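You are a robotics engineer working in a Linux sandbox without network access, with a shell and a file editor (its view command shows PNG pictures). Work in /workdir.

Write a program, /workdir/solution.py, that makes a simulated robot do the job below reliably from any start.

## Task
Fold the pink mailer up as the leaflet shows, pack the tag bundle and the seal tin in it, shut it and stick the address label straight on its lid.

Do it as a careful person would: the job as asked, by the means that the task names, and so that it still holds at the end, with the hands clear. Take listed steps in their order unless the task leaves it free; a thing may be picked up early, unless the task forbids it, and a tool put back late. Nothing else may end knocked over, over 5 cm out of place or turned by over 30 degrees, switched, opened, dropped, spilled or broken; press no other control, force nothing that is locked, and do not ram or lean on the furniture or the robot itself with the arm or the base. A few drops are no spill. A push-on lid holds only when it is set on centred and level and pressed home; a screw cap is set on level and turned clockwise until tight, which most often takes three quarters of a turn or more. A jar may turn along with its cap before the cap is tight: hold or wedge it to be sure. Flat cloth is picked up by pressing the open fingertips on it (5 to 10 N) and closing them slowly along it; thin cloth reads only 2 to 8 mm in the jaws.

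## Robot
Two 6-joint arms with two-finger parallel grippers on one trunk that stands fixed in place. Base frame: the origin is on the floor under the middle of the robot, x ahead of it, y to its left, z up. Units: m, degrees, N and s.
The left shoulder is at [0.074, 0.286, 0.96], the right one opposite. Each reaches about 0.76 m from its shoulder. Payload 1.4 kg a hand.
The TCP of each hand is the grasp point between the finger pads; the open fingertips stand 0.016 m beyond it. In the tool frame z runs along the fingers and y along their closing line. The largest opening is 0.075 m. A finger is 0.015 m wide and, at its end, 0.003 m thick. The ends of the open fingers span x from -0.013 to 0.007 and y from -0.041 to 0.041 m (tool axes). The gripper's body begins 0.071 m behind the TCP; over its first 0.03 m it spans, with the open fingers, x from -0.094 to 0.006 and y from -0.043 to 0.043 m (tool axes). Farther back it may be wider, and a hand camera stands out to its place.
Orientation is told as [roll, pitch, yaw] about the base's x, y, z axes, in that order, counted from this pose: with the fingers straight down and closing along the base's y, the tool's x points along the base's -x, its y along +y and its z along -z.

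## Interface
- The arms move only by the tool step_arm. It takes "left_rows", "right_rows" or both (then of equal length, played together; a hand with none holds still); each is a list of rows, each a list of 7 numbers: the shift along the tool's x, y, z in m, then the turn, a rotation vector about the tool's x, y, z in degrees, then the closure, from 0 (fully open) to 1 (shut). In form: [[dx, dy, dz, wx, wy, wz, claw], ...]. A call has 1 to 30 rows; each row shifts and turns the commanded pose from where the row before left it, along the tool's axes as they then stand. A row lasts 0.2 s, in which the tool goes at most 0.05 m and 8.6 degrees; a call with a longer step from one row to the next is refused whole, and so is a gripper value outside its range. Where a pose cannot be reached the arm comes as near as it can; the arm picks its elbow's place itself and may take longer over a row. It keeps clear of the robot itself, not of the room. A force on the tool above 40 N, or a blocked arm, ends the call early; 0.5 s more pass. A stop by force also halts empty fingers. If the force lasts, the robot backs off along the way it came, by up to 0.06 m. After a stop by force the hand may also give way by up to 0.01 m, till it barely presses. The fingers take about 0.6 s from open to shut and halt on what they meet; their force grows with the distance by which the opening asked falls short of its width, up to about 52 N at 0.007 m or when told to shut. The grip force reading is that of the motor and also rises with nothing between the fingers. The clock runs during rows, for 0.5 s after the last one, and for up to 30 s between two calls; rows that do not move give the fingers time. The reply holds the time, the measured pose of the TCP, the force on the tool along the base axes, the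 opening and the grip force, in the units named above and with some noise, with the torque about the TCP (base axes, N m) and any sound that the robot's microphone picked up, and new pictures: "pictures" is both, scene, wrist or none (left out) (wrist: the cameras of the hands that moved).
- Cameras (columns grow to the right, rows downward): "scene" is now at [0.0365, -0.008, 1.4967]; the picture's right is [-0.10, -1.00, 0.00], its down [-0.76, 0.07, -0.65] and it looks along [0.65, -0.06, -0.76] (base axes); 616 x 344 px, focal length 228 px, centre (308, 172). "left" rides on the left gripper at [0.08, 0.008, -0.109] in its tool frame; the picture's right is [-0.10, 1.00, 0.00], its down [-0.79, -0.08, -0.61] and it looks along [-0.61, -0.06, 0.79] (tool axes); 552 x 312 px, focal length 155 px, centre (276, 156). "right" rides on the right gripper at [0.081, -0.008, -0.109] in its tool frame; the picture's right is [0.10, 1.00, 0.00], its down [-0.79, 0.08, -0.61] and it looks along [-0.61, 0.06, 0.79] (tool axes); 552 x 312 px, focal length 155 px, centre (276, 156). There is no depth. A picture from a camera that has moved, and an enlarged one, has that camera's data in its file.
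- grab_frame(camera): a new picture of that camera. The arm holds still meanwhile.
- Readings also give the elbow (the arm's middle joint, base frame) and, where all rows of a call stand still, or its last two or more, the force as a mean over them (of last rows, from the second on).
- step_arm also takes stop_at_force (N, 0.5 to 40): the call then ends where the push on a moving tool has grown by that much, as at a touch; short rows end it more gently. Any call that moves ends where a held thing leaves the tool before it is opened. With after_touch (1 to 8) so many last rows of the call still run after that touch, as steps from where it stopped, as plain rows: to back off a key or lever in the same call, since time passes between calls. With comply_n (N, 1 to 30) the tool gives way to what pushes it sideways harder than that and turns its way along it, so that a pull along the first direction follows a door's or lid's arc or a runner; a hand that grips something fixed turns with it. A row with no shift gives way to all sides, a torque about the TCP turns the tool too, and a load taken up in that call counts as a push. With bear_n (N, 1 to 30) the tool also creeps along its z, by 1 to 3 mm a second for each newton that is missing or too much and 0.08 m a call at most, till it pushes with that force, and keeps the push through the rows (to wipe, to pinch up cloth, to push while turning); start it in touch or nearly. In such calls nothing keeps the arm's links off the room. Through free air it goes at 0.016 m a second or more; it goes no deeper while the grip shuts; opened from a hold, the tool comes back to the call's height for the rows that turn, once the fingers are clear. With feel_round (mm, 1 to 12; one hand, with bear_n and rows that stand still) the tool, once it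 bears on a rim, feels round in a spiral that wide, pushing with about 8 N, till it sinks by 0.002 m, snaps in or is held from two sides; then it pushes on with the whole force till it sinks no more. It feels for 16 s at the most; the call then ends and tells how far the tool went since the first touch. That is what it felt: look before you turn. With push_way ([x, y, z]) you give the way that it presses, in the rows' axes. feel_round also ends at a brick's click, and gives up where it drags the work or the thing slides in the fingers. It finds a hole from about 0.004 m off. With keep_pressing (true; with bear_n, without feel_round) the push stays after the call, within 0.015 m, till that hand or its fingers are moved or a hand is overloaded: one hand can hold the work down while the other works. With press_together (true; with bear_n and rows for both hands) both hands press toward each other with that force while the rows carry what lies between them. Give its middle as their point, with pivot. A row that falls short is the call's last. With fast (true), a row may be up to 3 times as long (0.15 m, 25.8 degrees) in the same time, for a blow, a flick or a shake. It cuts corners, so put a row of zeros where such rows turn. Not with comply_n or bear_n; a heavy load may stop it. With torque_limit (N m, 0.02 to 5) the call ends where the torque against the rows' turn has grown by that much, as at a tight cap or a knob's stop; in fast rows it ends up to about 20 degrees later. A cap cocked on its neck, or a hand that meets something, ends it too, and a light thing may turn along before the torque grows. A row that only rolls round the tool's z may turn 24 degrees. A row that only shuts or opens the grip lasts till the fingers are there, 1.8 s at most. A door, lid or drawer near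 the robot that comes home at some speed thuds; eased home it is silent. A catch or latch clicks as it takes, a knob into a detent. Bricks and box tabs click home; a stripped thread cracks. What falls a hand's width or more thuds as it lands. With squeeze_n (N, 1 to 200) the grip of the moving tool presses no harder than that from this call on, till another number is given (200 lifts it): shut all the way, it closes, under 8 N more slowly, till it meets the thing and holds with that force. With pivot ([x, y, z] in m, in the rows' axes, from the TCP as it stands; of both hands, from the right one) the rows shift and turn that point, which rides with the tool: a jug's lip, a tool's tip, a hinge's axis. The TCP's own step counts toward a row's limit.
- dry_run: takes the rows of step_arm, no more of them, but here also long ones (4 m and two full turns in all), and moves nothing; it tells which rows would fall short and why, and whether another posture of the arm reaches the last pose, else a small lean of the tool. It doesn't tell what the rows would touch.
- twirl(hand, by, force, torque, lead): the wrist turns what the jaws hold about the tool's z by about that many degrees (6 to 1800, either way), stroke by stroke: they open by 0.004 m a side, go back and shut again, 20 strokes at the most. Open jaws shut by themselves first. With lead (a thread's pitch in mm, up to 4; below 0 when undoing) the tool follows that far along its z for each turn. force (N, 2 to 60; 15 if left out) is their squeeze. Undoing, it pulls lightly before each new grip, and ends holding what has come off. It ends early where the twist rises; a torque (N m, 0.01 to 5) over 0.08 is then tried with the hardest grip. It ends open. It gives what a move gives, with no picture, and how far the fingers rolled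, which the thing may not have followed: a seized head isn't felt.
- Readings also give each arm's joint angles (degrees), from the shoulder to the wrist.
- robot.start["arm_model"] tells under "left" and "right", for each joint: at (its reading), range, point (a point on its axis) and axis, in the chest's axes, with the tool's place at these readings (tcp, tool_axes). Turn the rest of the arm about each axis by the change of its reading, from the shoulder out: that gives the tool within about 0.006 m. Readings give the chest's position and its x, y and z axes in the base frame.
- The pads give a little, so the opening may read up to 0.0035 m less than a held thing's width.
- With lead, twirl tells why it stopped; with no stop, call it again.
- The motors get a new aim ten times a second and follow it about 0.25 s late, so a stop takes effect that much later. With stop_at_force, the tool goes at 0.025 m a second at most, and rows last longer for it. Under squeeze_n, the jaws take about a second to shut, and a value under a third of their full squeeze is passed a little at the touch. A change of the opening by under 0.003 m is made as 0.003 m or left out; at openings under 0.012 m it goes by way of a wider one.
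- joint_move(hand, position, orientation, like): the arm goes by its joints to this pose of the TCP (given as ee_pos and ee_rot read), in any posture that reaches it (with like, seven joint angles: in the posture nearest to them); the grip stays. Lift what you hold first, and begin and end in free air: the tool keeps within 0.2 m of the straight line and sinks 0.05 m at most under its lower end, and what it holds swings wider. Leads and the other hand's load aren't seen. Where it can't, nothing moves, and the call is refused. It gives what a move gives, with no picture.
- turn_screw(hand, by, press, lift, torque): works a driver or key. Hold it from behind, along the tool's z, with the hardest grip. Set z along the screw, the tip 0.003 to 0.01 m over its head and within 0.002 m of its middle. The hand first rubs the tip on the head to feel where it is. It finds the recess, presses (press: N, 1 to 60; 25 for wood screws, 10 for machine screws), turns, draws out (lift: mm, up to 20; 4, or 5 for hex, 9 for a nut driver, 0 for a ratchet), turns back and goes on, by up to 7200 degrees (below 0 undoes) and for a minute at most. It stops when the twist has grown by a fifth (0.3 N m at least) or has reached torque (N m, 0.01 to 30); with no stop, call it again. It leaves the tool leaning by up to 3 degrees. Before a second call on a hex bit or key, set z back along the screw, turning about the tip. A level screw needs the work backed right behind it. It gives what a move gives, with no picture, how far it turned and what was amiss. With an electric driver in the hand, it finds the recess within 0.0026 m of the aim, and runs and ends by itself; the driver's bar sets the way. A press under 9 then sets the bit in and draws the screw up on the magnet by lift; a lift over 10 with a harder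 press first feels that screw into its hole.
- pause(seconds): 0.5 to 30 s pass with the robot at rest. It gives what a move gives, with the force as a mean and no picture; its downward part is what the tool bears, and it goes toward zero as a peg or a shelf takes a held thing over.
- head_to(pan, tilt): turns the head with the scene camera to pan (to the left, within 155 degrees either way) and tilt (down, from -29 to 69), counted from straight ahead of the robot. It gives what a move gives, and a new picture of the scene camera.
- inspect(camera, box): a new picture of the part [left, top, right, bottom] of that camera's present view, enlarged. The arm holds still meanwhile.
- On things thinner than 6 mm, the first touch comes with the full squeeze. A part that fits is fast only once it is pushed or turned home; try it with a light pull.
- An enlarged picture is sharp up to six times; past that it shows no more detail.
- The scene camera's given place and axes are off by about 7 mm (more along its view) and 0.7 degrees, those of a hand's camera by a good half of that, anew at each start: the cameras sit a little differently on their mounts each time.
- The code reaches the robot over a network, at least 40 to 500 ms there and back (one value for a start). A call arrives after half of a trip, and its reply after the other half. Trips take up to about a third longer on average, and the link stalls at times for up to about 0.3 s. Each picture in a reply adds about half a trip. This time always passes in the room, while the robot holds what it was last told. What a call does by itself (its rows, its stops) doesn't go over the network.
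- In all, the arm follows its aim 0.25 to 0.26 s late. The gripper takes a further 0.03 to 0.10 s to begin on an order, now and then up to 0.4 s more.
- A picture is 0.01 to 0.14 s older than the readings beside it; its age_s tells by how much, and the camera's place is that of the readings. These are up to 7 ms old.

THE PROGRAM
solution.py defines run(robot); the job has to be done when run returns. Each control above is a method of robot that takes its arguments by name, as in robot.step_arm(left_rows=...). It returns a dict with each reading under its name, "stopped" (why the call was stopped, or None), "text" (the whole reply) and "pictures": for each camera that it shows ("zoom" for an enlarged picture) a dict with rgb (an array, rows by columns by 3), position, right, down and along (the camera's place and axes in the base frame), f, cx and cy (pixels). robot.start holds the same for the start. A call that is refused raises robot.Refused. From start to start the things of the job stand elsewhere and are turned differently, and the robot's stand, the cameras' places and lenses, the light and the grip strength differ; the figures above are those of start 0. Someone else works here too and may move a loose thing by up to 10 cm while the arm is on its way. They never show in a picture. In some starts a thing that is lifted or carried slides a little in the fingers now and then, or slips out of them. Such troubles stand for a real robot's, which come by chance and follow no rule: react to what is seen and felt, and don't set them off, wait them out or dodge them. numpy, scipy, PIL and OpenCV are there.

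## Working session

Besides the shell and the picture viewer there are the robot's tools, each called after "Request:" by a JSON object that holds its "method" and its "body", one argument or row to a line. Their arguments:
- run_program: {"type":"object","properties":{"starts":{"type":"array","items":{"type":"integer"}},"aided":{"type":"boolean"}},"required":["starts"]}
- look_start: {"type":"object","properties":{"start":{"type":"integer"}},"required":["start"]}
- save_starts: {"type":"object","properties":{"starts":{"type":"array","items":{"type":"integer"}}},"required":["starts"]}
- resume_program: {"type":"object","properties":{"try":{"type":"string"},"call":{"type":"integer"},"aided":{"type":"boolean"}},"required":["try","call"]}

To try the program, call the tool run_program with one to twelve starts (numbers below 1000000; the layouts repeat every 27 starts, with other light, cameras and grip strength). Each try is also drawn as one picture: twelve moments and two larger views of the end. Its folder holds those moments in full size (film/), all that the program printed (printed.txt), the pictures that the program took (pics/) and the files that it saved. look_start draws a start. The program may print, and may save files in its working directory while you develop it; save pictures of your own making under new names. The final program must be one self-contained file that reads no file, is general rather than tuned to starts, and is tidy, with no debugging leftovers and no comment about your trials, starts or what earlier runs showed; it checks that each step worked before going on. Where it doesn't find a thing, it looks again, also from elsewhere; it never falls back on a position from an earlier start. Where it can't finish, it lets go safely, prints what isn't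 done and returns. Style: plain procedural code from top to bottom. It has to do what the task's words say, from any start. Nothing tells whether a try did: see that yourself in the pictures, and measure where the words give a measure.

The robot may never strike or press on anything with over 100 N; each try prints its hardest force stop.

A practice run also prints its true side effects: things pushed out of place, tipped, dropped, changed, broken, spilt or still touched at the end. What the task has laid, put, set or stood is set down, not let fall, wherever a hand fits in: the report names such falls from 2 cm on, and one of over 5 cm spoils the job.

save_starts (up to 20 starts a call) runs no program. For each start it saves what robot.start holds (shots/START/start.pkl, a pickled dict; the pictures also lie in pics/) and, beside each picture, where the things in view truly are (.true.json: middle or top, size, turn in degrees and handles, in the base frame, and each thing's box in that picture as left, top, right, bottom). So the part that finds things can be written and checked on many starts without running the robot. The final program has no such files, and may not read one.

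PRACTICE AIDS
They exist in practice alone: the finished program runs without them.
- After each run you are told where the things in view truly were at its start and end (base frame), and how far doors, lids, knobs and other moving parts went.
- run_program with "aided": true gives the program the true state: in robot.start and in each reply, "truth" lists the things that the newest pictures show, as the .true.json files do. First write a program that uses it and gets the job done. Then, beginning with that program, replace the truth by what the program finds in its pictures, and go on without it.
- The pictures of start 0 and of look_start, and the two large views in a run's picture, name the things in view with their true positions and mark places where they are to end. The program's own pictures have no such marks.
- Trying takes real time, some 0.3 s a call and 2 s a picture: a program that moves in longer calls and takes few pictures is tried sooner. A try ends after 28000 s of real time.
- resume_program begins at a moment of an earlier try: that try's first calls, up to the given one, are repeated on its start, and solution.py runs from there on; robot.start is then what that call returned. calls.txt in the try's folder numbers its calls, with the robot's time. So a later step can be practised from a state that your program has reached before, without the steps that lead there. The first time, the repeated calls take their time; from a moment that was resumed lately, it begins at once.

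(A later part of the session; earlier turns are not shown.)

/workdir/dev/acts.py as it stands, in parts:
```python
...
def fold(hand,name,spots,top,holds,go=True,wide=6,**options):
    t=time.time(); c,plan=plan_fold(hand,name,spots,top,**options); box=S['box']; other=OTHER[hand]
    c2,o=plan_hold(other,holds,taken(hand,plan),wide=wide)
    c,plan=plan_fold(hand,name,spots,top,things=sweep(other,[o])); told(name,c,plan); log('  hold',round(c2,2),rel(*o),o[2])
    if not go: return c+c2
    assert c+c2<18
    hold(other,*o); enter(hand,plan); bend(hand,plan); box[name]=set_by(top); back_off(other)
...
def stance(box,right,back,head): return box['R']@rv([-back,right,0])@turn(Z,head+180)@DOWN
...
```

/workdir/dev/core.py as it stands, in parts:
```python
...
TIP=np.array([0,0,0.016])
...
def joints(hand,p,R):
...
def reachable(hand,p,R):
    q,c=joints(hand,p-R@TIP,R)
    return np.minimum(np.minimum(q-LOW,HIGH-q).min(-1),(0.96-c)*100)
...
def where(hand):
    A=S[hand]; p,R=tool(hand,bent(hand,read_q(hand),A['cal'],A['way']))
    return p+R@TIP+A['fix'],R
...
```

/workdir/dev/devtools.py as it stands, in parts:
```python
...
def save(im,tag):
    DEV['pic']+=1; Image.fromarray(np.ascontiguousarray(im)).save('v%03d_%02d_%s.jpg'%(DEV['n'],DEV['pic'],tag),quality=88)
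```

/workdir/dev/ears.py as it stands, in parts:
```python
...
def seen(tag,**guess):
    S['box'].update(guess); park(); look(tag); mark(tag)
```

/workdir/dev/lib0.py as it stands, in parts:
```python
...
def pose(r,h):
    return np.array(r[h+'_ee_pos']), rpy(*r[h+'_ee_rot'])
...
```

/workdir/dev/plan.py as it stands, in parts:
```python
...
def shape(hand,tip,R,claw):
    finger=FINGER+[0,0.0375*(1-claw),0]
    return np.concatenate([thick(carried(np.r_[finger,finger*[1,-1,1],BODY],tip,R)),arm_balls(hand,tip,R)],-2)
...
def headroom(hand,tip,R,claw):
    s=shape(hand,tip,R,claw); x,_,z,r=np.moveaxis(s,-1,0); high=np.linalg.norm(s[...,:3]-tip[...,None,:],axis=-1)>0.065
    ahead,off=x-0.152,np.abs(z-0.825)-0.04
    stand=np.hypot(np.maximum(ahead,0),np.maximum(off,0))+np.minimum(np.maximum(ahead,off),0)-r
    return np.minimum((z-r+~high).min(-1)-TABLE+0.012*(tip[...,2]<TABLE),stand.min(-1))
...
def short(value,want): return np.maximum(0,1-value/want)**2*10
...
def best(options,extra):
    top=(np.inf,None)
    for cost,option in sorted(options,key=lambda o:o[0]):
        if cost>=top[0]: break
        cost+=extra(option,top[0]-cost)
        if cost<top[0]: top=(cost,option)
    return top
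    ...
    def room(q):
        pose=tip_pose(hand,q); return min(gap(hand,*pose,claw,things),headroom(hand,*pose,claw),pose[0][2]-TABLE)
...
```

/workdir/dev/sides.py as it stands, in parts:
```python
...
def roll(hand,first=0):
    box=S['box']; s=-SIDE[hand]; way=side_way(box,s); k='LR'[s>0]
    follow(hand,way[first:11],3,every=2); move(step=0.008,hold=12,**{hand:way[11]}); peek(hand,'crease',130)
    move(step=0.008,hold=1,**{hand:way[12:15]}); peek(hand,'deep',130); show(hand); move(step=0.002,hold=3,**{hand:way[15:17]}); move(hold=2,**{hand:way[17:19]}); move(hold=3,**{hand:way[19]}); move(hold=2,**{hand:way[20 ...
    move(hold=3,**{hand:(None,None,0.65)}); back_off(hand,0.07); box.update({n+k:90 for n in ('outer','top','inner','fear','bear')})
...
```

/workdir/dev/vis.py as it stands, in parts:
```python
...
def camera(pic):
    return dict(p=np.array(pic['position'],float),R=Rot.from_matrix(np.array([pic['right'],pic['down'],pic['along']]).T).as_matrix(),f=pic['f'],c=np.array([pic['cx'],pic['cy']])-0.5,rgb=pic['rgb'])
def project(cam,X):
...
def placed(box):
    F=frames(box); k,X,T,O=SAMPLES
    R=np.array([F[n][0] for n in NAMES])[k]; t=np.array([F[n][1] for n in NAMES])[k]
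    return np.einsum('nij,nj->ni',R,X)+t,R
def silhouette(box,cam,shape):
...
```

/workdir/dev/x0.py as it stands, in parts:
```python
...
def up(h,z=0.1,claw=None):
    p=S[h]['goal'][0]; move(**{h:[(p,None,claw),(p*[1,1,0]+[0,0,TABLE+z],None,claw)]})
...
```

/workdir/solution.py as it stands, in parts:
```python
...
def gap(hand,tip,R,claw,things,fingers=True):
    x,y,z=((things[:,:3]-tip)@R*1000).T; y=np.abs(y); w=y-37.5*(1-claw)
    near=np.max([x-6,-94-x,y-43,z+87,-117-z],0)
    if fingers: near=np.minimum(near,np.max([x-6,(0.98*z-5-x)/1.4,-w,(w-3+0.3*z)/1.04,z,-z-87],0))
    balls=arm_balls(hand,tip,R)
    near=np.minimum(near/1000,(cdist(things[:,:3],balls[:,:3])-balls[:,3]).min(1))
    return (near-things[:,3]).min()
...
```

```bash
mkdir -p /workdir/src; cd /workdir; cat > src/a_base.py <<'E'
"""Fold the pink mailer, pack it, shut it and label it.

The mailer is modelled as hinged panels. After every step the model is fitted
to a picture of the head camera, and the step is repeated if it did not work.

Lengths are in m and angles in degrees. Places on the mailer are in mm, in the
axes of the flat blank: x to its right, y from the front wall to the lid.
A stance is (fingertip, tool axes, closure) and may add the force to push with.
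"""
import re
import cv2
import numpy as np
from scipy.ndimage import distance_transform_edt,map_coordinates
from scipy.optimize import least_squares
from scipy.spatial.distance import cdist
from scipy.spatial.transform import Rotation
X,Y,Z=np.eye(3)
DESK=0.750
# All that is known of the robot, the mailer and the room.
S={}
#= Geometry
def turn(axis,degrees):
    angle=np.radians(degrees); x,y,z=axis; cross=np.array([[0,-z,y],[z,0,-x],[-y,x,0.]])
    return np.eye(3)+np.sin(angle)*cross+(1-np.cos(angle))*cross@cross
def rotation(vector): return Rotation.from_rotvec(np.radians(vector)).as_matrix()
def rotation_vector(R): return Rotation.from_matrix(R).as_rotvec(degrees=True)
def heading(R): return np.degrees(np.arctan2(R[1,0],R[0,0]))
def wrapped(angle,period=360): return (angle+period/2)%period-period/2
def unit(vector): return np.asarray(vector,float)/np.linalg.norm(vector)
def ramp(value,low,high): return np.clip((value-low)/(high-low),0,1)
def between(a,b,share):
    """The pose that lies this share of the way from pose a to pose b."""
    return a[0]+share*(b[0]-a[0]),a[1]@rotation(share*rotation_vector(a[1].T@b[1]))
def sample(image,uv): return map_coordinates(image,[uv[...,1],uv[...,0]],order=1,cval=0.)
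def thick(points,radius=0.):
    """Points as balls: rows of x, y, z and radius."""
    return np.concatenate([points,np.broadcast_to(radius,points.shape[:-1])[...,None]],-1)
E
cat > src/c_box.py <<'E'
#= The mailer
CARD=0.0015
def mirrored(half): return half+[(-x,y) for x,y in half[::-1]]
def panel(parent,hinge,axis,outline):
    return dict(parent=parent,hinge=np.array([*hinge,0])/1000,axis=np.array([*axis,0.]),outline=np.c_[outline,np.zeros(len(outline))]/1000)
def blank():
    """The mailer's panels, each with the panel and the crease that it hangs on."""
    front=[(83.5,-56),(83.5,-113.3),(11.2,-113.3),(8.6,-107.2),(4.2,-103.9)]
    tuck=[(73.3,223.4),(73.3,255),(71.6,263),(66.8,270.6),(60,275.5),(51.5,277.3)]
    ear=np.array([(83.5,58.5),(135.3,58.5),(135.3,96.3),(110.5,110.7),(83.5,112.2)])
    outer=np.array([(85.8,-56.8),(143.8,-56.8),(143.8,56.8),(85.8,56.8)])
    rim=np.array([(143.8,-54),(148.6,-53.5),(148.6,53.5),(143.8,54)])
    inner=np.array([(148.6,-53.5),(205.3,-50.7),(205.3,50.7),(148.6,53.5)])
    wing=np.array([(78,115),(93,121.3),(102.5,128.5),(113,140.5),(127.4,163),(127.4,202),(78,219.8)])
    panels={'base':panel(None,(0,0),(1,0),mirrored([(85.8,-56),(85.8,56)]))}
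    panels['front']=panel('base',(0,-56),(-1,0),mirrored(front))
    panels['back']=panel('base',(0,56),(1,0),mirrored([(83.5,56),(83.5,113.8)]))
    panels['lid']=panel('back',(0,113.8),(1,0),mirrored([(78,113.8),(78,223.4)]))
    panels['tuck']=panel('lid',(0,223.4),(1,0),mirrored(tuck))
    for side,s in (('right',1),('left',-1)):
        panels[side+' front ear']=panel('front',(s*83.5,0),(0,-s),ear*[s,-1])
        panels[side+' back ear']=panel('back',(s*83.5,0),(0,-s),ear*[s,1])
        panels[side+' wall']=panel('base',(s*85.8,0),(0,-s),outer*[s,1])
        panels[side+' rim']=panel(side+' wall',(s*143.8,0),(0,-s),rim*[s,1])
        panels[side+' lining']=panel(side+' rim',(s*148.6,0),(0,-s),inner*[s,1])
        panels[side+' wing']=panel('lid',(s*78,0),(0,-s),wing*[s,1])
    return panels
PANELS=blank()
NAMES=list(PANELS)
CREASES=NAMES[1:]
def layout():
    """Which panel lies at each square millimetre of the flat blank, or -1."""
    index=np.full((600,600),-1,'i2')
    for k,P in enumerate(PANELS.values()): cv2.fillPoly(index,[np.round(P['outline'][:,:2]*1000+300).astype('i4')],k)
    return index
LAYOUT=layout()
def panel_at(points):
    cell=np.clip(points[...,:2]*1000+300.5,0,599).astype(int)
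    return LAYOUT[cell[...,1],cell[...,0]]
def borders(step):
    """Points along all panels' borders: panel, place, outward direction, panel beyond."""
    rows=[]
    for k,P in enumerate(PANELS.values()):
        corners=P['outline']; following=np.roll(corners,-1,0); sense=np.sign(np.cross(corners,following)[:,2].sum())
        for a,b in zip(corners,following):
            count=round(np.linalg.norm(b-a)/step); outward=sense*np.cross(unit(b-a),Z)
            rows+=[(k,*(a+(b-a)*(j+0.5)/count),*outward) for j in range(count)]
    rows=np.array(rows); owner,points,outward=rows[:,0].astype(int),rows[:,1:4],rows[:,4:]; beyond=panel_at(points+0.0012*outward)
    return owner,points,outward,np.where(beyond==owner,-1,beyond)
OWNER,BORDER,OUTWARD,BEYOND=borders(0.006)
def panel_points(k):
    grid=np.array([(x,y,0) for x in np.arange(-0.2,0.21,0.016) for y in np.arange(-0.104,0.28,0.016)])
    return np.r_[PANELS[NAMES[k]]['outline'],BORDER[OWNER==k][::2],grid[panel_at(grid)==k]]
POINTS={name:panel_points(k) for k,name in enumerate(NAMES)}
def lying_at(x,y,yaw): return dict(p=np.array([x,y,DESK+CARD/2]),R=turn(Z,yaw))
def frames(box):
    """Each panel's rotation and shift from the flat blank to where it is in this state."""
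    placed={'base':(box['R'],box['p'])}
    for name in CREASES:
        P=PANELS[name]; R,p=placed[P['parent']]; fold=turn(P['axis'],box[name])
        placed[name]=(R@fold,p+R@(P['hinge']-fold@P['hinge']))
    return placed
def spot(box,name,x,y,z=0):
    R,p=frames(box)[name]
    return R@np.array([x,y,z])/1000+p
def card(box,names=NAMES):
    placed=frames(box)
    return thick(np.concatenate([np.zeros((0,3))]+[POINTS[n]@placed[n][0].T+placed[n][1] for n in names]),CARD/2)
def branch(name):
    """A panel and all that hang on it."""
    return [name]+[m for n in CREASES if PANELS[n]['parent']==name for m in branch(n)]
def all_but(*names): return [n for n in NAMES if n not in names]
def raised(points): return points[points[:,2]>DESK+0.004]
def tipped(box,tilt,about=0.056,**angles):
    """The mailer with its front lifted by tilt, about the line y = about of its base."""
    R=box['R']@turn(X,-tilt)
    return dict(box,R=R,p=box['p']+(box['R']-R)@[0,about,0],**angles)
def tilt_of(box): return -np.degrees(np.arcsin(box['R'][2,1]))
def level(box):
    flat=tipped(box,-tilt_of(box))
    return dict(flat,**lying_at(*flat['p'][:2],heading(box['R'])))
E
cat > src/d_see.py <<'E'
#= Fitting the mailer to a picture
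def camera(picture):
    axes=Rotation.from_matrix(np.array([picture['right'],picture['down'],picture['along']]).T).as_matrix()
    return dict(p=np.array(picture['position'],float),R=axes,f=picture['f'],centre=np.array([picture['cx'],picture['cy']])-0.5,rgb=picture['rgb'])
def shifted(cam,change,about):
    """The camera moved by change[:3] and turned by change[3:] about a point."""
    R=rotation(change[3:6])
    return dict(cam,R=R@cam['R'],p=about+R@(cam['p']-about)+change[:3])
def project(cam,points):
    local=(points-cam['p'])@cam['R']
    return cam['centre']+cam['f']*local[...,:2]/np.maximum(local[...,2:],1e-3)
def blur(image,sigma): return cv2.GaussianBlur(image,(0,0),sigma)
def tints(rgb):
    """Red and blue against green, and the brightness."""
    r,g,b=cv2.split(blur(rgb.astype('f4'),0.7))
    return (r-g)/(r+g+20),(b-g)/(b+g+20),(r+g+b)/3
def lines(image,floor):
    """Edges as doubled-angle vectors, so that both flanks of a thin line add up."""
    dy,dx=np.gradient(image)
    return np.dstack([dx*dx-dy*dy,2*dx*dy])/(dx*dx+dy*dy+floor**2)[...,None]
def prepared(cam):
    """The camera with its picture sorted into pink card, wood and edges."""
    red,blue,light=tints(cam['rgb']); magenta=np.clip(red+blue,-0.12,0.16)
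    pink=ramp(magenta,0.02,0.08)*ramp(red,0.01,0.05)*ramp(light,15,30)
    wood=ramp(red-blue,0.14,0.24)*ramp(-magenta,-0.02,0.02)*ramp(light,35,55)
    near=cv2.dilate(blur(pink,1),np.ones((7,7)))[...,None]; edges=(lines(np.log(light+15),0.045)+lines(pink,0.15))*near
    return dict(cam,pink=pink,wood=wood,magenta=magenta,edges=blur(edges,0.8),wide_edges=blur(edges,2)*1.5,worth=pink-0.25-0.75*wood)
def silhouette(placed,cam,shrink=1):
    mask=np.zeros(np.array(cam['rgb'].shape[:2])//shrink,'u1')
    for name,(R,p) in placed.items():
        corners=PANELS[name]['outline']@R.T+p
        if ((corners-cam['p'])@cam['R'][:,2]).min()>0.01: cv2.fillPoly(mask,[np.round(((project(cam,corners)+0.5)/shrink-0.5)*16).astype('i4')],1,shift=4)
    return mask
def border_points(box,cam):
    """The panels' rotations and shifts, and their borders on the faces toward the camera."""
    R,p=map(np.array,zip(*frames(box).values())); facing=R[:,:,2]*np.sign(np.sum(R[:,:,2]*(cam['p']-p),1))[:,None]
    return R,p,np.einsum('nij,nj->ni',R[OWNER],BORDER)+(p+facing*CARD/2)[OWNER]
def visible_borders(box,cam):
    """The border points that show as edges: indices, pixels, outward normals, length in pixels."""
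    R,p,points=border_points(box,cam); eye=np.einsum('kji,kj->ki',R,cam['p']-p)[:,None]; rays=(points-cam['p'])@R
    share=-eye[...,2]/(rays[...,2]+1e-9); hidden=((share>0)&(share<0.994)&(panel_at(eye+share[...,None]*rays)==np.arange(len(R))[:,None])).any(0)
    uv=project(cam,points); outward=np.einsum('nij,nj->ni',R[OWNER],OUTWARD)
    along=project(cam,points+0.001*np.cross(R[OWNER,:,2],outward))-uv; length=np.linalg.norm(along,axis=1)+1e-9
    normal=along[:,::-1]*[1,-1]/length[:,None]; normal*=np.sign(np.sum(normal*(project(cam,points+0.001*outward)-uv),1))[:,None]
    smooth=(BEYOND>=0)&(np.sum(R[OWNER,:,2]*R[BEYOND,:,2],1)>0.9); height,width=cam['pink'].shape
    inside=(uv>4).all(1)&(uv<[width-5,height-5]).all(1)&((points-cam['p'])@cam['R'][:,2]>0.03)
    i=np.flatnonzero(inside&~hidden&~smooth)
    return i,uv[i],normal[i],length[i]*np.where(BEYOND[i]<0,6,3)
def edge_strength(edges,uv,normal):
    pixel=np.round(uv).astype(int); found=edges[np.clip(pixel[...,1],0,len(edges)-1),np.clip(pixel[...,0],0,edges.shape[1]-1)]
    return found[...,0]*(normal[...,0]**2-normal[...,1]**2)+found[...,1]*2*normal[...,0]*normal[...,1]
def likeness(box,cam):
    """How well a state of the mailer explains the picture's pink area and edges."""
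    _,uv,normal,length=visible_borders(box,cam)
    return length@(np.minimum(edge_strength(cam['wide_edges'],uv,normal),0.7)-0.22)+0.12*cv2.sumElems(silhouette(frames(box),cam)*cam['worth'])[0]
def matches(box,cam,reach,inner):
    """For each visible border point, the nearest edge of the picture across it."""
    i,uv,normal,_=visible_borders(box,cam); mask=silhouette(frames(box),cam).astype('f4'); steps=np.arange(-reach-4,reach+4.1,0.5)
    outline=(sample(mask,uv+2.5*normal)<0.1)&(sample(mask,uv+5*normal)<0.1)&(sample(mask,uv-2.5*normal)>0.9)
    path=uv[:,None]+steps[:,None]*normal[:,None]; magenta,pink,wood=(sample(cam[k],path) for k in ('magenta','pink','wood'))
    drop=(magenta[:,6:-10]-magenta[:,10:-6])/0.15*pink[:,2:-14]*(1-pink[:,14:-2])*(0.5*inner+wood[:,14:-2])
    strength=np.where(outline[:,None],drop,0.6*inner*edge_strength(cam['edges'],path[:,8:-8],normal[:,None]))
    steps=steps[8:-8]; peak=np.argmax(strength*(1-0.4*(steps/reach)**2),1); weight=np.maximum(strength,0)**2*(np.abs(steps-steps[peak,None])<1.6)
    offset=weight@steps/(weight.sum(1)+1e-9); good=strength.max(1)>0.25
    return dict(i=i[good],uv=(uv+offset[:,None]*normal)[good],normal=normal[good],weight=np.where(outline,1,0.4)[good],tried=int((outline|inner).sum()))
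def fit(make,x,spread,reaches,inner=False):
    """Refine the numbers x, from which make() builds a mailer and a camera, on the edges."""
    x=np.array(x,float); spread=np.array(spread,float); first=x.copy(); identity=np.eye(len(x))
    def errors(x,found):
        box,cam=make(x)
        return np.sum((project(cam,border_points(box,cam)[2][found['i']])-found['uv'])*found['normal'],1)
    for reach in reaches:
        found=matches(*make(x),reach,inner); error=errors(x,found); change=np.zeros(len(x))
        slopes=np.array([(errors(x+0.01*step,found)-error)/0.01 for step in np.diag(spread)]).T
        for scale in np.maximum(reach/np.array([2,4,8]),[1.2,1,0.8]):
            weight=found['weight']/(1+((error+slopes@change)/scale)**2)**2/max(scale,1.5)**2; certainty=slopes.T@(slopes*weight[:,None])+identity
            change=-np.linalg.solve(certainty,slopes.T@(weight*error)+(x-first)/spread)
        x=x+change*spread
    agreeing=int(np.sum(np.abs(error+slopes@change)<1.5))
    return x,dict(agreeing=agreeing,share=agreeing/max(found['tried'],1),doubt=np.sqrt(np.diag(np.linalg.inv(certainty)))*spread)
def slid(box,x,y,yaw): return dict(box,p=box['p']+[x,y,0],R=turn(Z,yaw)@box['R'])
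def best_places(box,cam,reach,yaws):
    """For each turn of the mailer, the shift within reach at which its silhouette fits best."""
    worth=cv2.resize(cam['worth'],None,fx=0.25,fy=0.25,interpolation=cv2.INTER_AREA); middle=box['p']+0.03*Z
    per_metre=(project(cam,middle+0.01*np.array([X,Y]))-project(cam,middle))/0.01/4; pad=int(reach*np.abs(per_metre).max())+1
    padded=np.pad(worth,pad); shifts=np.dstack(np.meshgrid(*[np.arange(-pad,pad+1)]*2))@np.linalg.inv(per_metre); far=np.linalg.norm(shifts,axis=2)>reach; found=[]
    for yaw in yaws:
        mask=silhouette(frames(slid(box,0,0,yaw)),cam,4).astype('f4'); score=cv2.matchTemplate(padded,mask,cv2.TM_CCORR)-1e6*far
        found.append((score.max(),slid(box,*shifts.reshape(-1,2)[score.argmax()],yaw)))
    return [state for _,state in sorted(found,key=lambda f:-f[0])]
def scanned(box,cam,name,angles,expected):
    states=[dict(box,**{name:a}) for a in [box[name],*angles]]
    return max(states,key=lambda s:likeness(s,cam)-0.25*abs(s[name]-expected))
def refined(box,cam,spreads,reaches):
    def make(x): return dict(tipped(slid(box,*x[:3]),x[3]),**dict(zip(CREASES,x[4:]))),cam
    x,quality=fit(make,[0,0,0,0]+[box[n] for n in CREASES],spreads,reaches,True)
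    return make(x)[0],quality
def estimate(guess,cam,ranges,reach=0.04,swing=18,tilt=0.01):
    """The state of the mailer in a picture. Creases named in ranges are searched throughout."""
    spreads=[0.02,0.02,5,tilt]+[6 if n in ranges else 1.5 for n in CREASES]; results=[]
    for box in [guess]+best_places(guess,cam,reach,np.arange(-swing,swing+1,3))[:1]:
        for step in (6,3):
            for name,(low,high) in ranges.items(): box=scanned(box,cam,name,np.arange(low,high+1,step),guess[name])
            box=max([box]+best_places(box,cam,0.02,(-6,-3,0,3,6))[:2],key=lambda s:likeness(s,cam))
            box,quality=refined(box,cam,spreads,(8,5,3))
        results.append((likeness(box,cam),box,quality))
    return max(results,key=lambda r:r[0])[1:]
E
cat > dev/o.py <<'E'
import sys,time,pickle,glob,json,os
from PIL import Image
for p in sorted(glob.glob('/workdir/src/*.py')): exec(compile(open(p).read(),p,'exec'))
np.set_printoptions(precision=3,suppress=True,linewidth=190)
log=print
def mark(*a): pass
def draw(box,cam,k=1):
    im=cv2.resize(np.ascontiguousarray(cam['rgb']),None,fx=k,fy=k,interpolation=cv2.INTER_CUBIC)
    for u in visible_borders(box,cam)[1]: cv2.circle(im,tuple(np.round((u+0.5)*k-0.5).astype(int)),1,(0,255,0),-1)
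    return im
def sheet(ims,cols,path='/tmp/m.png',scale=1):
    ims=list(ims); ims+=[ims[0]*0]*(-len(ims)%cols); im=np.vstack([np.hstack(ims[k:k+cols]) for k in range(0,len(ims),cols)]); Image.fromarray(cv2.resize(im,None,fx=scale,fy=scale,interpolation=cv2.INTER_AREA)).save(path)
def why(hand,way,things=None):
    print('  reach',[int(reachable(hand,*p[:2])) for p in way]); print('  head',[int(1000*headroom(hand,*p[:3])) for p in way])
    if things is not None: print('  gap',[int(1000*gap(hand,*p[:3],things[k] if isinstance(things,list) else things)) for k,p in enumerate(way)])
    k=np.argmin([reachable(hand,*p[:2]) for p in way]); print('  worst q',k,joints(hand,way[k][0]-way[k][1]@TIP,way[k][1]))
E
cat > /tmp/t1.py <<'E'
exec(open('/workdir/dev/o.py').read())
OLD={'front':'front','back':'back','lid':'lid','tuck':'tuck'}
for k,w in (('L','left'),('R','right')): OLD.update({w+' front ear':'fear'+k,w+' back ear':'bear'+k,w+' wall':'outer'+k,w+' rim':'top'+k,w+' lining':'inner'+k,w+' wing':'wing'+k})
def load(f):
    d=pickle.load(open(f,'rb')); b=d['box']; return dict(p=b['p'],R=b['R'],**{n:float(b.get(o,0)) for n,o in OLD.items()}),prepared(camera(d['pic']))
box,cam=load('runs/039_start0/look004_start.pkl'); c0=box['p']
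x,q=fit(lambda x:(box,shifted(cam,x,c0)),np.zeros(6),[0.01]*3+[1]*3,(15,10,5,3,3)); print(x*[1e3,1e3,1e3,1,1,1],q)
rng=np.random.default_rng(0); ims=[]
for f in sorted(glob.glob('runs/0[3-6]*/look*.pkl'))[18::2]:
    box,cam=load(f); cam=shifted(cam,x,c0)
    if box['p'][2]>0.754: continue
    live=[n for n in CREASES if box[n]>20 and 'rim' not in n and 'lining' not in n and 'wall' not in n and not('ear' in n and box[n.split()[0]+' wall']>80)]
    g=slid(box,*rng.normal(0,0.01,2),rng.normal(0,5))
    for n in live: g[n]+=rng.normal(0,8)
    t=time.time(); e,q=estimate(g,cam,{n:(max(-10,g[n]-40),g[n]+30) for n in live})
    print(f[5:8],f[20:-4],'%.1fs'%(time.time()-t),((e['p']-box['p'])[:2]*1000).round(1),round(wrapped(heading(e['R'])-heading(box['R'])),1),'%.2f'%q['share'],' '.join('%s %d%+d'%(OLD[n],box[n],e[n]-box[n]) for n in CREASES if abs(e[n]-box[n])>3))
    ims.append(draw(e,cam)[:,100:520])
sheet(ims[::2][:12],4,scale=0.9)
E
python3 /tmp/t1.py
```

```text
[-8.065  2.444 -4.696 -0.17   0.203  0.798] {'agreeing': 240, 'share': 0.9486166007905138, 'doubt': array([0.001, 0.   , 0.002, 0.287, 0.239, 0.14 ])}
041 043_free 0.4s [ 1.5 -0.4] -0.3 0.84 back 60-4
043 078_back2 0.5s [1.5 0.7] 0.8 0.82 
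044 078_front2 0.5s [0.5 0.5] 0.4 0.87 front 89-26
044 111_fearR 0.7s [ 0.  -0.5] 0.5 0.83 front 89-25 fearR 85+10
044 143_bearR 0.8s [-0.8 -0.4] 0.6 0.86 front 89-28 back 84-15 fearR 85+5 bearR 85-12
045 076_d 0.5s [1.2 0.4] 0.3 0.75 back 86-5
045 116_f 0.9s [2.  0.1] -0.0 0.72 back 86-13 bearR 76+7
045 155_h 1.2s [ 0.8 -0.2] -0.2 0.87 back 86-12 fearR 76+12 bearR 76+6
046 169_down 1.2s [-0.9 -1.7] -0.2 0.70 front 88-22 bearR 83+3 fearL 89+32
047 098_e 0.7s [1.8 0.5] 0.7 0.75 bearR 73+3
047 137_g 1.0s [ 0.7 -0. ] 0.4 0.84 bearR 73+3
048 152_h 1.1s [ 0.7 -0.5] 0.4 0.69 front 89-25 fearL 84-11 bearL 79+21
048 169_down 1.0s [ 0.5 -0.6] -0.2 0.64 front 88-24 back 85-10 fearR 87+4 fearL 84-17 bearL 79-9
050 208_k 0.9s [ 0.5 -0.4] 0.2 0.75 front 83-11 fearL 84+3
050 239_m 0.8s [ 0.3 -1.3] 0.2 0.78 front 83-16 outerR 89-3 fearL 84+3
052 220_k 0.8s [ 1.1 -0.3] 0.2 0.65 
055 227_down 0.9s [1.1 1.6] 0.9 0.49 front 90-22 fearL 84+7
056 244_locked 0.5s [7.4 0.1] 0.0 0.35 front 89-30 back 86+3
056 263_wing 0.9s [ 1.  -1.4] 0.1 0.48 front 89-21 wingR 82+14 wingL 92+21
058 307_r 1.2s [ 2.3 -1.1] -0.1 0.71 tuck 31+3 wingR 94+5 wingL 92+9
059 337_in 1.2s [ 1.1 -2.1] -0.3 0.58 wingR 94+6 wingL 92-38
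059 347_later 1.2s [ 1.  -1.3] 0.4 0.84 wingR 94+4 wingL 92-37
060 348_off2 1.2s [ 0.4 -0.9] -0.1 0.64 tuck 88-14 wingR 94-14 wingL 92+14
060 353_later 1.2s [ 0.8 -0.7] -0.0 0.58 tuck 88-15 wingR 94+18 wingL 92+3
```

View /tmp/m.png

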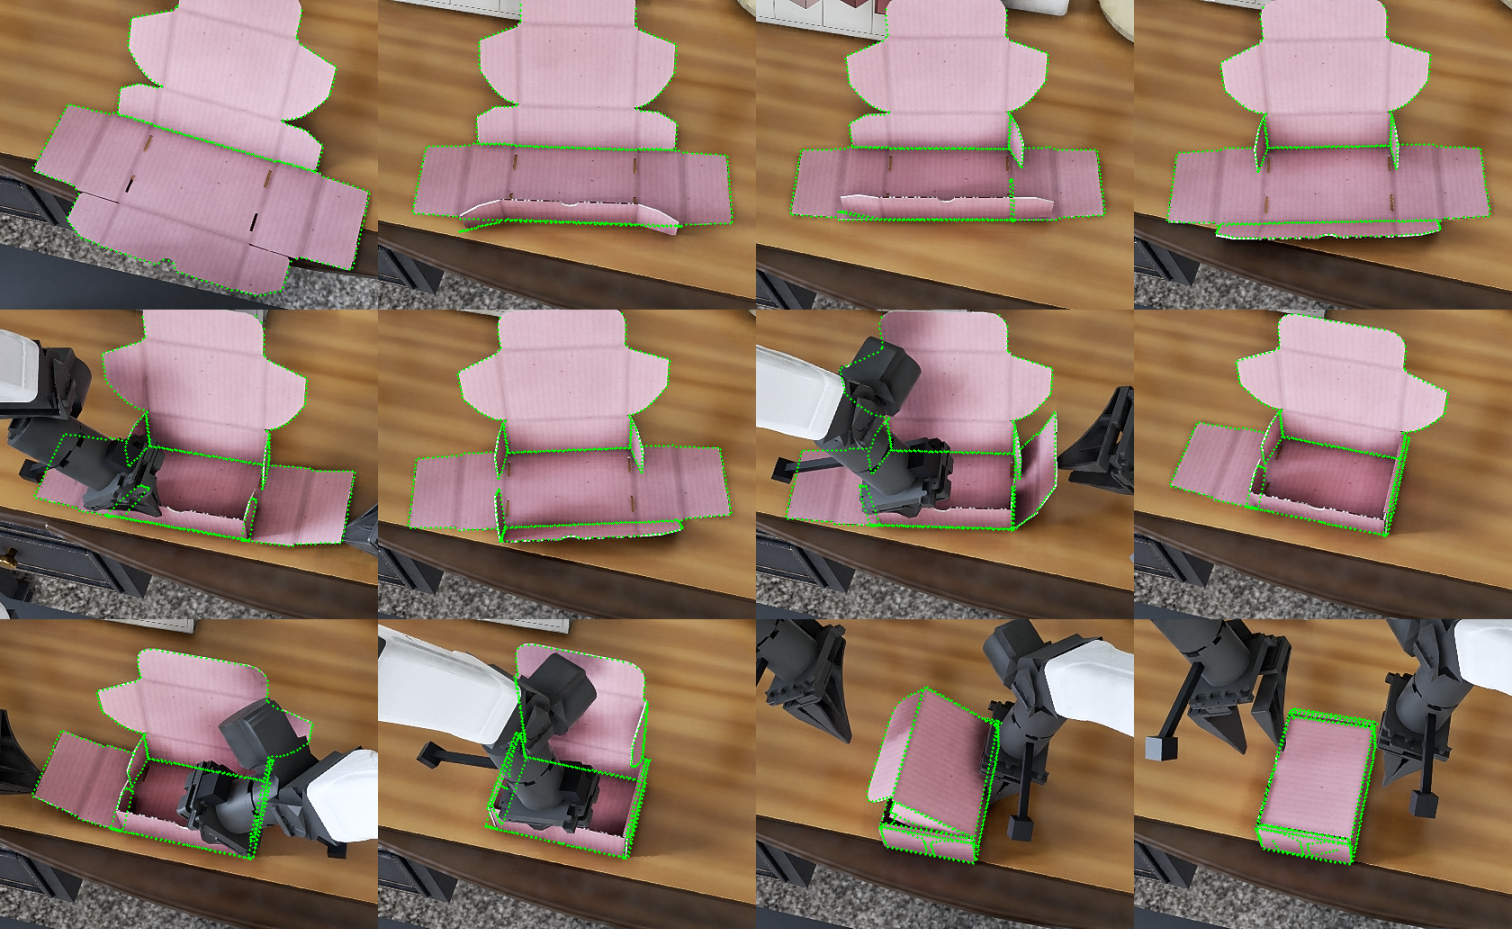

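```bash
cd /workdir; python3 - <<'E'
s=open('src/d_see.py').read()
s=s.replace("(share<0.994)","(share<0.9985)")
s=s.replace("""    _,uv,normal,length=visible_borders(box,cam)
    return""","""    _,uv,normal,length=visible_borders(box,cam); cell=tuple((uv[:,::-1]/2).astype(int).T)
    # Borders that fall on one another share the edge that they lie on.
    crowd=np.zeros(np.array(cam['pink'].shape)//2,'f4'); np.add.at(crowd,cell,length); length=length/np.maximum(1,blur(crowd,1.6)[cell]*2)
    return""")
open('src/d_see.py','w').write(s)
E
python3 /tmp/t1.py
```

```text
[-8.065  2.444 -4.696 -0.17   0.203  0.798] {'agreeing': 240, 'share': 0.9486166007905138, 'doubt': array([0.001, 0.   , 0.002, 0.287, 0.239, 0.14 ])}
041 043_free 0.4s [ 1.5 -0.4] -0.3 0.84 back 60-4
043 078_back2 0.5s [1.5 0.7] 0.8 0.82 
044 078_front2 0.6s [0.2 0.4] 0.4 0.84 front 89-13
044 111_fearR 0.7s [-0.3 -0.8] 0.6 0.80 fearR 85+5
044 143_bearR 0.9s [-0.4 -0.2] 0.6 0.83 back 84-15 bearR 85-12
045 076_d 0.6s [1.4 0.4] 0.4 0.76 back 86-6
045 116_f 0.9s [2.  0.1] -0.0 0.74 back 86-13 bearR 76+7
045 155_h 1.3s [ 0.8 -0.1] -0.2 0.87 back 86-12 fearR 76+11 bearR 76+6
046 169_down 1.2s [-0.4 -1.8] -0.1 0.66 front 88-10 bearR 83+3
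047 098_e 0.8s [1.8 0.5] 0.7 0.78 bearR 73+3
047 137_g 1.1s [ 0.7 -0. ] 0.4 0.85 bearR 73+3
048 152_h 1.3s [ 1.  -0.2] 0.4 0.66 front 89-12 fearL 84-12 bearL 79+18
048 169_down 1.2s [ 0.9 -0.8] -0.1 0.61 front 88-9 back 85-10 fearR 87+4 fearL 84-17 bearL 79-9
050 208_k 0.9s [ 0.5 -0.3] 0.2 0.73 
050 239_m 0.9s [ 0.  -1.2] 0.1 0.78 outerR 89-3
052 220_k 1.0s [1.1 0. ] 0.0 0.65 
055 227_down 0.9s [0.7 1.4] 0.9 0.45 front 90-13 fearL 84+5
056 244_locked 0.6s [-0.2  0.2] 0.2 0.47 
056 263_wing 0.9s [ 0.5 -1.5] 0.4 0.55 front 89-6 wingR 82+14 wingL 92+24
058 307_r 1.1s [ 2.1 -1.1] -0.1 0.77 tuck 31+3 wingL 92+9
059 337_in 1.1s [ 1.3 -2.2] -0.5 0.62 wingL 92-14
059 347_later 1.1s [ 1.1 -1.3] 0.4 0.93 wingR 94-3 wingL 92-11
060 348_off2 1.2s [-20.5  -1.7] -0.1 0.46 tuck 88-22 wingR 94-41 wingL 92+14
060 353_later 1.2s [ 0.9 -0.8] -0.2 0.73 tuck 88-16 wingR 94+21 wingL 92+3
```

```bash
cd /workdir; cat > src/b_arm.py <<'E'
#= The arms
HANDS=('left','right')
OTHER={'left':'right','right':'left'}
SIDE={'left':1,'right':-1}
DOWN=np.diag([-1.,1,-1])
AHEAD=np.array([[0.,0,1],[0,1,0],[-1,0,0]])
TIP=np.array([0,0,0.016])
WRIST_TO_TCP=np.array([0.0441,0,0.1663])
LOW=np.array([-140,-85,-86,-87,-87,-117.])
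HIGH=np.array([140,115,83,87,87,117.])
# How far friction keeps each joint behind its aim, and its stiffness in N m a degree.
FRICTION=np.array([0.22,0.6,0.42,0.28,0.42,0.42])
STIFFNESS=np.radians([80,80,80,10,10,10.])
# An arm's flaws: six joint offsets, three sags, the first joint's play, the camera's mount.
USUAL_FLAWS=np.r_[np.zeros(6),0.15,0.4,0,-0.2,np.zeros(6)]
FLAW_SPREAD=np.r_[0.8,1.5,1.5,2,2,2.5,0.15,0.3,0.4,0.06,[0.003]*3,[0.35]*3]
def shoulder(hand): return np.array([0.06,0.3*SIDE[hand],0.96])
def links(hand,q):
    """Elbow, wrist, the wrist's last joint and the tool axes at these joint angles."""
    upper,fore,pitch=np.radians(np.cumsum(q[1:4])); swing=turn(Z,q[0])
    elbow=np.array([0.02+0.264*np.sin(upper),0,0.264*np.cos(upper)])
    wrist=elbow+[0.245*np.cos(fore)+0.06*np.sin(fore),0,0.06*np.cos(fore)-0.245*np.sin(fore)]
    centre=wrist+[0.074*np.cos(pitch),0,-0.074*np.sin(pitch)]
    R=swing@turn(Y,np.degrees(pitch))@turn(Z,q[4])@turn(X,q[5])@AHEAD
    return *(shoulder(hand)+swing@point for point in (elbow,wrist,centre)),R
def tip_pose(hand,q):
    *_,centre,R=links(hand,q)
    return centre+R@(WRIST_TO_TCP+TIP),R
def solve(hand,tip,R):
    """Joint angles for one or many poses, and how far the elbow is stretched (1 is straight)."""
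    d=tip-R@(WRIST_TO_TCP+TIP)-shoulder(hand); swing=np.arctan2(d[...,1],d[...,0]); c,s=np.cos(swing)[...,None],np.sin(swing)[...,None]
    out,across=c*R[...,0,:]+s*R[...,1,:],c*R[...,1,:]-s*R[...,0,:]
    pitch=(np.arctan2(-R[...,2,2],out[...,2])+1.6)%(2*np.pi)-1.6; yaw=np.arcsin(np.clip(across[...,2],-1,1)); roll=np.arctan2(across[...,0],across[...,1])
    far=np.hypot(d[...,0],d[...,1])-0.02-0.074*np.cos(pitch); high=d[...,2]+0.074*np.sin(pitch); fore=np.hypot(0.245,0.06)
    stretch=(far**2+high**2-0.264**2-fore**2)/(2*0.264*fore); bend=np.arccos(np.clip(stretch,-1,1))
    upper=np.arctan2(far,high)-np.arctan2(fore*np.sin(bend),0.264+fore*np.cos(bend)); elbow=bend-np.arctan2(0.245,0.06)
    return np.degrees(np.stack([swing,upper,elbow,pitch-upper-elbow,yaw,roll],-1)),stretch
def joints(hand,tip,R): return solve(hand,tip,R)[0]
def reachable(hand,tip,R):
    """Degrees left to the nearest limit of the arm; negative where it cannot reach."""
    q,stretch=solve(hand,tip,R)
    return np.minimum(np.minimum(q-LOW,HIGH-q).min(-1),(0.96-stretch)*100)
def jacobian(hand,q):
    """The fingertip's shift for each radian of each joint."""
    return np.array([tip_pose(hand,q+step)[0]-tip_pose(hand,q)[0] for step in 0.01*np.eye(6)]).T/np.radians(0.01)
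def true_joints(hand,q,flaws,sense):
    """Where the joints truly are when they read q, after moving in this sense."""
    elbow,wrist,centre,R=links(hand,q); swing=turn(Z,q[0]); body=centre+0.065*R[:,2]
    at_wrist=9.81*(0.8*centre+0.7*body-1.5*wrist)@swing[:,0]; at_elbow=at_wrist+9.81*2*(wrist-elbow)@swing[:,0]
    at_yaw=-6.9*(body-centre)@np.cross(Z,swing@turn(Y,q[1:4].sum())@Z)
    return q+flaws[:6]+[flaws[9]*sense[0],0,*flaws[6:9]*[at_elbow,at_wrist,at_yaw],0]
def reading(hand):
    R=Rotation.from_euler('xyz',S['reply'][hand+'_ee_rot'],degrees=True).as_matrix()@DOWN
    return S['reply'][hand+'_ee_pos']+R@TIP,R
def where(hand):
    arm=S[hand]
    return tip_pose(hand,true_joints(hand,joints(hand,*reading(hand)),arm['flaws'],arm['sense']))
def wanted(hand,tip,R):
    """The joint readings at which the fingertip truly has this pose."""
    arm=S[hand]; q=target=joints(hand,tip,R)
    for _ in range(2): q=q+target-true_joints(hand,q,arm['flaws'],arm['sense'])
    return q
def take_stock(hand):
    """Plan on from where the hand is."""
    S[hand].update(told=reading(hand),q=joints(hand,*reading(hand)),goal=where(hand),push=np.zeros(3))
def begin(robot):
    S.update(robot=robot,reply=robot.start,heard='')
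    for hand in HANDS:
        S[hand]=dict(claw=0.,sense=np.zeros(6),bias=np.zeros(6),flaws=USUAL_FLAWS); take_stock(hand)
def aim(hand,q,claw):
    """The command that brings the soft joints to q, against friction and the wanted push."""
    arm=S[hand]
    if arm['push'].any():
        J=jacobian(hand,q); give=arm['push']@J/STIFFNESS; q=q+give*min(1,0.045/np.linalg.norm(J@np.radians(give)))
    arm.update(sense=np.clip(arm['sense']+(q-arm['q'])/0.25,-1,1),q=q,claw=claw)
    return *tip_pose(hand,np.clip(q+arm['bias']+FRICTION*arm['sense'],LOW-0.8,HIGH+0.8)),claw
def row(a,b,claw):
    shift=(b[0]-b[1]@TIP-a[0]+a[1]@TIP)@a[1]
    return [*map(float,shift),*map(float,rotation_vector(a[1].T@b[1])),float(claw)]
def row_count(a,b):
    whole=row(a,b,0)
    return 1+int(max(np.linalg.norm(whole[:3])/0.046,np.linalg.norm(whole[3:6])/8.5))
def play(aims,hold=0):
    """Send the hands' aims in calls of up to 30 rows, and rest on the last for hold rows."""
    total=max(map(len,aims.values()))+hold; done=0
    while done<total:
        rows={hand:[] for hand in aims}; owners=[]
        for k in range(done,total):
            goals={hand:line[min(k,len(line)-1)] for hand,line in aims.items()}; count=max(row_count(S[hand]['told'],goal) for hand,goal in goals.items())
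            if owners and len(owners)+count>30: break
            for hand,goal in goals.items():
                poses=[between(S[hand]['told'],goal,share) for share in np.linspace(0,1,count+1)]
                rows[hand]+=[row(a,b,goal[2]) for a,b in zip(poses,poses[1:])]; S[hand]['told']=goal[:2]
            owners+=[k]*count
        reply=S['reply']=S['robot'].step_arm(**{hand+'_rows':rows[hand] for hand in rows}); done=owners[-1]+1
        S['heard']+=' '.join(re.findall('heard: .*',reply['text']))
        if 'left the tool' in str(reply['stopped']):
            # Card that slides off a finger ends the call and resets both hands' aims.
            for hand in HANDS: aims.setdefault(hand,[(*S[hand]['told'],S[hand]['claw'])]); S[hand]['told']=reading(hand)
            at=re.search(r'row (\d+)',reply['stopped']); done=min(owners[min(int(at[1]),len(owners))-1] if at else done,total-1)
        elif reply['stopped'] or 'out of reach' in reply['text']:
            log('STOP',[line for line in reply['text'].split('\n') if 'reach' in line])
            for hand in HANDS: take_stock(hand)
            raise RuntimeError('the arms were stopped: %s'%(reply['stopped'] or 'out of reach'))
def move(step=0.025,swing=6,hold=0,by_joints=False,**ways):
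    """Take each named hand through a stance or a list of them; None keeps a part as it is."""
    ways={hand:way if isinstance(way,list) else [way] for hand,way in ways.items()}; aims={hand:[] for hand in ways}
    for k in range(max(map(len,ways.values()))):
        legs={}
        for hand,way in ways.items():
            arm=S[hand]; stance=way[min(k,len(way)-1)]; tip,R,claw=(old if new is None else new for old,new in zip((*arm['goal'],arm['claw']),stance))
            legs[hand]=(arm['goal'],(tip,R),claw,stance[3] if len(stance)>3 else np.zeros(3))
            log_if(reachable(hand,tip,R)<0 or headroom(hand,tip,R,claw)<0.002,'!! reach',hand,tip,reachable(hand,tip,R),headroom(hand,tip,R,claw))
        count=int(np.ceil(max(max(np.linalg.norm(b[0]-a[0])/step,np.linalg.norm(rotation_vector(a[1].T@b[1]))/swing,1) for a,b,*_ in legs.values())))
        for hand,(a,b,claw,push) in legs.items():
            arm=S[hand]; first,last,old_push=arm['q'],wanted(hand,*b),arm['push']; parts=max(count,int(np.abs(last-first).max()/swing)*by_joints)
            for share in np.arange(1,parts+1)/parts:
                arm['push']=old_push+share*(push-old_push)
                aims[hand].append(aim(hand,first+share*(last-first) if by_joints else wanted(hand,*between(a,b,share)),claw))
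            arm['goal']=b
    play(aims,hold)
def settle(hand,tries=1):
    """In free air, take out what the joints still fall short."""
    arm=S[hand]
    for _ in range(tries):
        if np.linalg.norm(where(hand)[0]-arm['goal'][0])<0.001: break
        q=wanted(hand,*arm['goal']); error=q-joints(hand,*reading(hand)); clear=np.abs(error)>0.12
        arm['bias']=np.clip(arm['bias']+np.where(clear&(error*arm['sense']<0),0.6,1)*error,-3,3); arm['q']=q-2*error*clear
        play({hand:[aim(hand,q,arm['claw'])]})
def lag(hand): return S[hand]['goal'][0]-where(hand)[0]
def opening(hand): return S['reply'][hand+'_finger_gap']
def closure(width): return float(np.clip(1-width/0.075,0,1))
def wait(seconds): S['reply']=S['robot'].pause(seconds=seconds)
E
cat > src/f_cal.py <<'E'
#= Finding the arms' flaws
def hand_camera(view,flaws):
    """The camera of a view, placed as the flawed arm truly holds it."""
    hand,cam=view['hand'],view['cam']; tip,R=view['reading']; true_tip,true_R=tip_pose(hand,true_joints(hand,joints(hand,tip,R),flaws,view['sense']))
    return dict(cam,p=true_tip+true_R@((cam['p']-tip)@R+flaws[10:13]),R=true_R@rotation(flaws[13:])@R.T@cam['R'])
def flaws_from(views,box):
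    """Both arms' flaws and the blank's true place, from the hand cameras' views of the blank."""
    centre=spot(box,'base',0,50); usual=np.r_[USUAL_FLAWS,USUAL_FLAWS,0,0,0]; spread=np.r_[FLAW_SPREAD,FLAW_SPREAD,0.008,0.008,0.8]; x=np.zeros(len(usual))
    def parts(x):
        values=usual+x*spread
        return dict(left=values[:16],right=values[16:32]),np.r_[values[32:34],0,0,0,values[34]]
    def errors(x,seen):
        flaws,drift=parts(x); found=[x]
        for view,cam,doubt in seen:
            cam,expected=shifted(cam,drift,centre),hand_camera(view,flaws[view['hand']]); R=cam['R']@expected['R'].T
            found.append(np.r_[cam['p']+R@(centre-expected['p'])-centre,rotation_vector(R)]/doubt)
        return np.concatenate(found)
    for reaches in ((20,20,12,8,4,3),(8,5,3,3)):
        flaws,drift=parts(x); seen=[]
        for view in views:
            cam=shifted(hand_camera(view,flaws[view['hand']]),-drift,centre)
            change,quality=fit(lambda change:(box,shifted(cam,change,centre)),np.zeros(6),[0.015]*3+[4]*3,reaches)
            if quality['agreeing']>50: seen.append((view,shifted(cam,change,centre),np.hypot(quality['doubt']/2,[0.0012]*3+[0.3]*3)))
        x=least_squares(errors,x,args=(seen,),loss='cauchy',f_scale=3,max_nfev=12).x
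    flaws,drift=parts(x); sound=np.abs(errors(x,seen)[len(x):]).reshape(-1,6).max(1)<5
    counts=[sum(ok for ok,(view,*_) in zip(sound,seen) if view['hand']==hand) for hand in HANDS]
    return flaws,dict(box,p=centre+turn(Z,drift[5])@(box['p']-centre)+drift[:3],R=turn(Z,drift[5])@box['R']),min(counts)
E
cat > /tmp/t2.py <<'E'
exec(open('/workdir/dev/o.py').read())
rng=np.random.default_rng(0)
for st in (0,25,11):
    C=pickle.load(open(f'runs/007_start{st}/cal.pkl','rb')); m=C['T']['pink mailer']; true=dict(lying_at(*m['centre'][:2],m['yaw']),**dict.fromkeys(CREASES,0)); V=[]
    for d in C['D']:
        h=d['h']; S['reply']=d['r']; q=np.array(d['r'][h+'_joint angles']); V.append(dict(hand=h,cam=prepared(camera(d['r']['pictures'][h])),reading=reading(h),sense=np.sign(q-d['qp'])*SIDE[h]*-1,dq=joints(h,*reading(h))[0]-q[0],q=q[0]))
    for n in (30,12,8):
        box=slid(true,0.005,-0.006,0.7); t=time.time(); use=V[:n]+V[30:30+n]; fl,b,cnt=flaws_from(use,box); t=time.time()-t; E={h:[] for h in HANDS}
        for v in V:
            cam=hand_camera(v,fl[v['hand']]); tip=v['reading'][0]; x,q=fit(lambda x:(b,shifted(cam,x,tip)),np.zeros(6),[0.015]*3+[4]*3,(8,5,3,3))
            if q['agreeing']>70: E[v['hand']].append(x*[1e3,1e3,1e3,1,1,1])
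        print(st,n,cnt,'%.0fs'%t,((b['p']-true['p'])*1000).round(1),round(heading(b['R'])-m['yaw'],2),[(len(e),np.sqrt(np.mean(np.square(e),0)).round(1)) for e in E.values()])
    print(fl['left'],fl['right'],sep='\n'); print([(round(v['dq']),v['q']) for v in V[::12]])
E
python3 /tmp/t2.py
```

```text
0 30 30 11s [-0.5  5.6  0. ] 0.52 [(30, array([1.2, 0.9, 0.8, 0.2, 0.2, 0.1])), (30, array([1. , 1.1, 1.6, 0.2, 0.2, 0.2]))]
0 12 12 5s [0.6 6.7 0. ] 0.75 [(30, array([1.1, 1.2, 0.9, 0.2, 0.2, 0.1])), (30, array([1. , 1.4, 1.5, 0.3, 0.2, 0.3]))]
0 8 8 3s [1.4 5.4 0. ] 0.51 [(30, array([1.2, 1.7, 1.1, 0.2, 0.2, 0.2])), (30, array([1.1, 1.4, 1.6, 0.3, 0.2, 0.3]))]
[ 0.669  0.828 -0.803 -0.288  0.158  2.63   0.151  0.373  0.678 -0.226 -0.     0.001 -0.004  0.239  0.562  0.016]
[ 1.32   0.295 -0.652 -1.926 -2.526  1.987  0.131  0.307  0.275 -0.224 -0.002 -0.    -0.007 -0.006  0.06   0.044]
[(-47, np.float64(23.4)), (-76, np.float64(37.8)), (-4, np.float64(1.9)), (0, np.float64(56.8)), (0, np.float64(45.4))]
25 30 30 15s [-9.7 -3.8  0. ] -0.21 [(30, array([1.6, 1.2, 0.8, 0.2, 0.2, 0.2])), (30, array([1.6, 1.7, 1.2, 0.2, 0.3, 0.2]))]
25 12 12 5s [-8.3 -3.2  0. ] -0.11 [(30, array([1.6, 1.5, 0.9, 0.3, 0.2, 0.2])), (30, array([1.5, 1.6, 1.4, 0.2, 0.3, 0.2]))]
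25 8 8 3s [-7.5 -4.5  0. ] -0.21 [(30, array([1.7, 1.7, 1. , 0.3, 0.2, 0.2])), (30, array([1.5, 1.7, 1.4, 0.3, 0.3, 0.2]))]
[ 0.193  0.359  0.161  0.067 -0.739 -4.441  0.163  0.316  0.672 -0.244 -0.005  0.002 -0.004 -0.258  0.247 -0.134]
[ 0.026  0.335 -0.457  2.385 -2.164 -0.827  0.139  0.42   0.228 -0.188  0.002 -0.004 -0.005 -0.35  -0.31   0.073]
[(-44, np.float64(21.8)), (-72, np.float64(35.9)), (0, np.float64(0.2)), (0, np.float64(54.5)), (0, np.float64(58.6))]
11 30 30 11s [-7.5 -0.7  0. ] -1.08 [(27, array([1.3, 1.9, 1.2, 0.3, 0.2, 0.3])), (27, array([1.5, 2.1, 1.8, 0.3, 0.2, 0.4]))]
11 12 12 5s [-6.7 -1.3  0. ] -1.17 [(27, array([1.3, 2.3, 1.4, 0.3, 0.2, 0.3])), (27, array([1.4, 2.1, 1.8, 0.3, 0.2, 0.4]))]
11 8 8 3s [-6.1 -0.9  0. ] -1.22 [(27, array([1.6, 2.3, 1.5, 0.3, 0.2, 0.4])), (27, array([1.5, 2.3, 1.8, 0.3, 0.2, 0.4]))]
[-0.39   0.699 -0.448 -0.167  0.739  3.511  0.193  0.466  0.277 -0.211 -0.001  0.001 -0.004  0.017  0.238  0.016]
[-0.314  0.726 -0.841  2.448 -0.962 -2.116  0.108  0.62   0.116 -0.215  0.001  0.002 -0.003 -0.078  0.174 -0.09 ]
[(-66, np.float64(33.2)), (-72, np.float64(36.2)), (-78, np.float64(38.9)), (0, np.float64(54.1)), (0, np.float64(35.9))]
```

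```bash
cd /workdir; cat > /tmp/t3.py <<'E'
exec(open('/workdir/dev/o.py').read())
ims=[]
FL={0:([-0.,0.001,-0.004,0.239,0.562,0.016],[-0.002,-0.,-0.007,-0.006,0.06,0.044]),25:([-0.005,0.002,-0.004,-0.258,0.247,-0.134],[0.002,-0.004,-0.005,-0.35,-0.31,0.073]),11:([-0.001,0.001,-0.004,0.017,0.238,0.016],[0.001,0.002,-0.003,-0.078,0.174,-0.09])}
for st in (0,25,11):
    C=pickle.load(open(f'runs/007_start{st}/cal.pkl','rb'))
    for k,h in enumerate(HANDS):
        D=[d for d in C['D'] if d['h']==h and d['r'][h+'_finger_gap']>0.07]; im=np.median([d['r']['pictures'][h]['rgb'] for d in D],0).astype('u1'); S['reply']=D[0]['r']; tip,R=reading(h); cam=camera(D[0]['r']['pictures'][h]); f=np.array(FL[st][k])
        c2=dict(cam,p=cam['p']+R@f[:3],R=R@rotation(f[3:])@R.T@cam['R']); x0,y0,K=215,135,5
        im=cv2.resize(im[y0:y0+45,x0:x0+130],None,fx=K,fy=K,interpolation=cv2.INTER_CUBIC)
        for c,col in ((cam,(255,255,0)),(c2,(0,255,0))):
            for s in (1,-1):
                for x in (-0.005,0.006): cv2.circle(im,tuple(np.round((project(c,tip+R@[x,s*0.0375,0])-[x0,y0]+0.5)*K).astype(int)),2,col,-1)
        ims.append(im)
sheet(ims,2)
E
python3 /tmp/t3.py
```

```text
(no output)
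```

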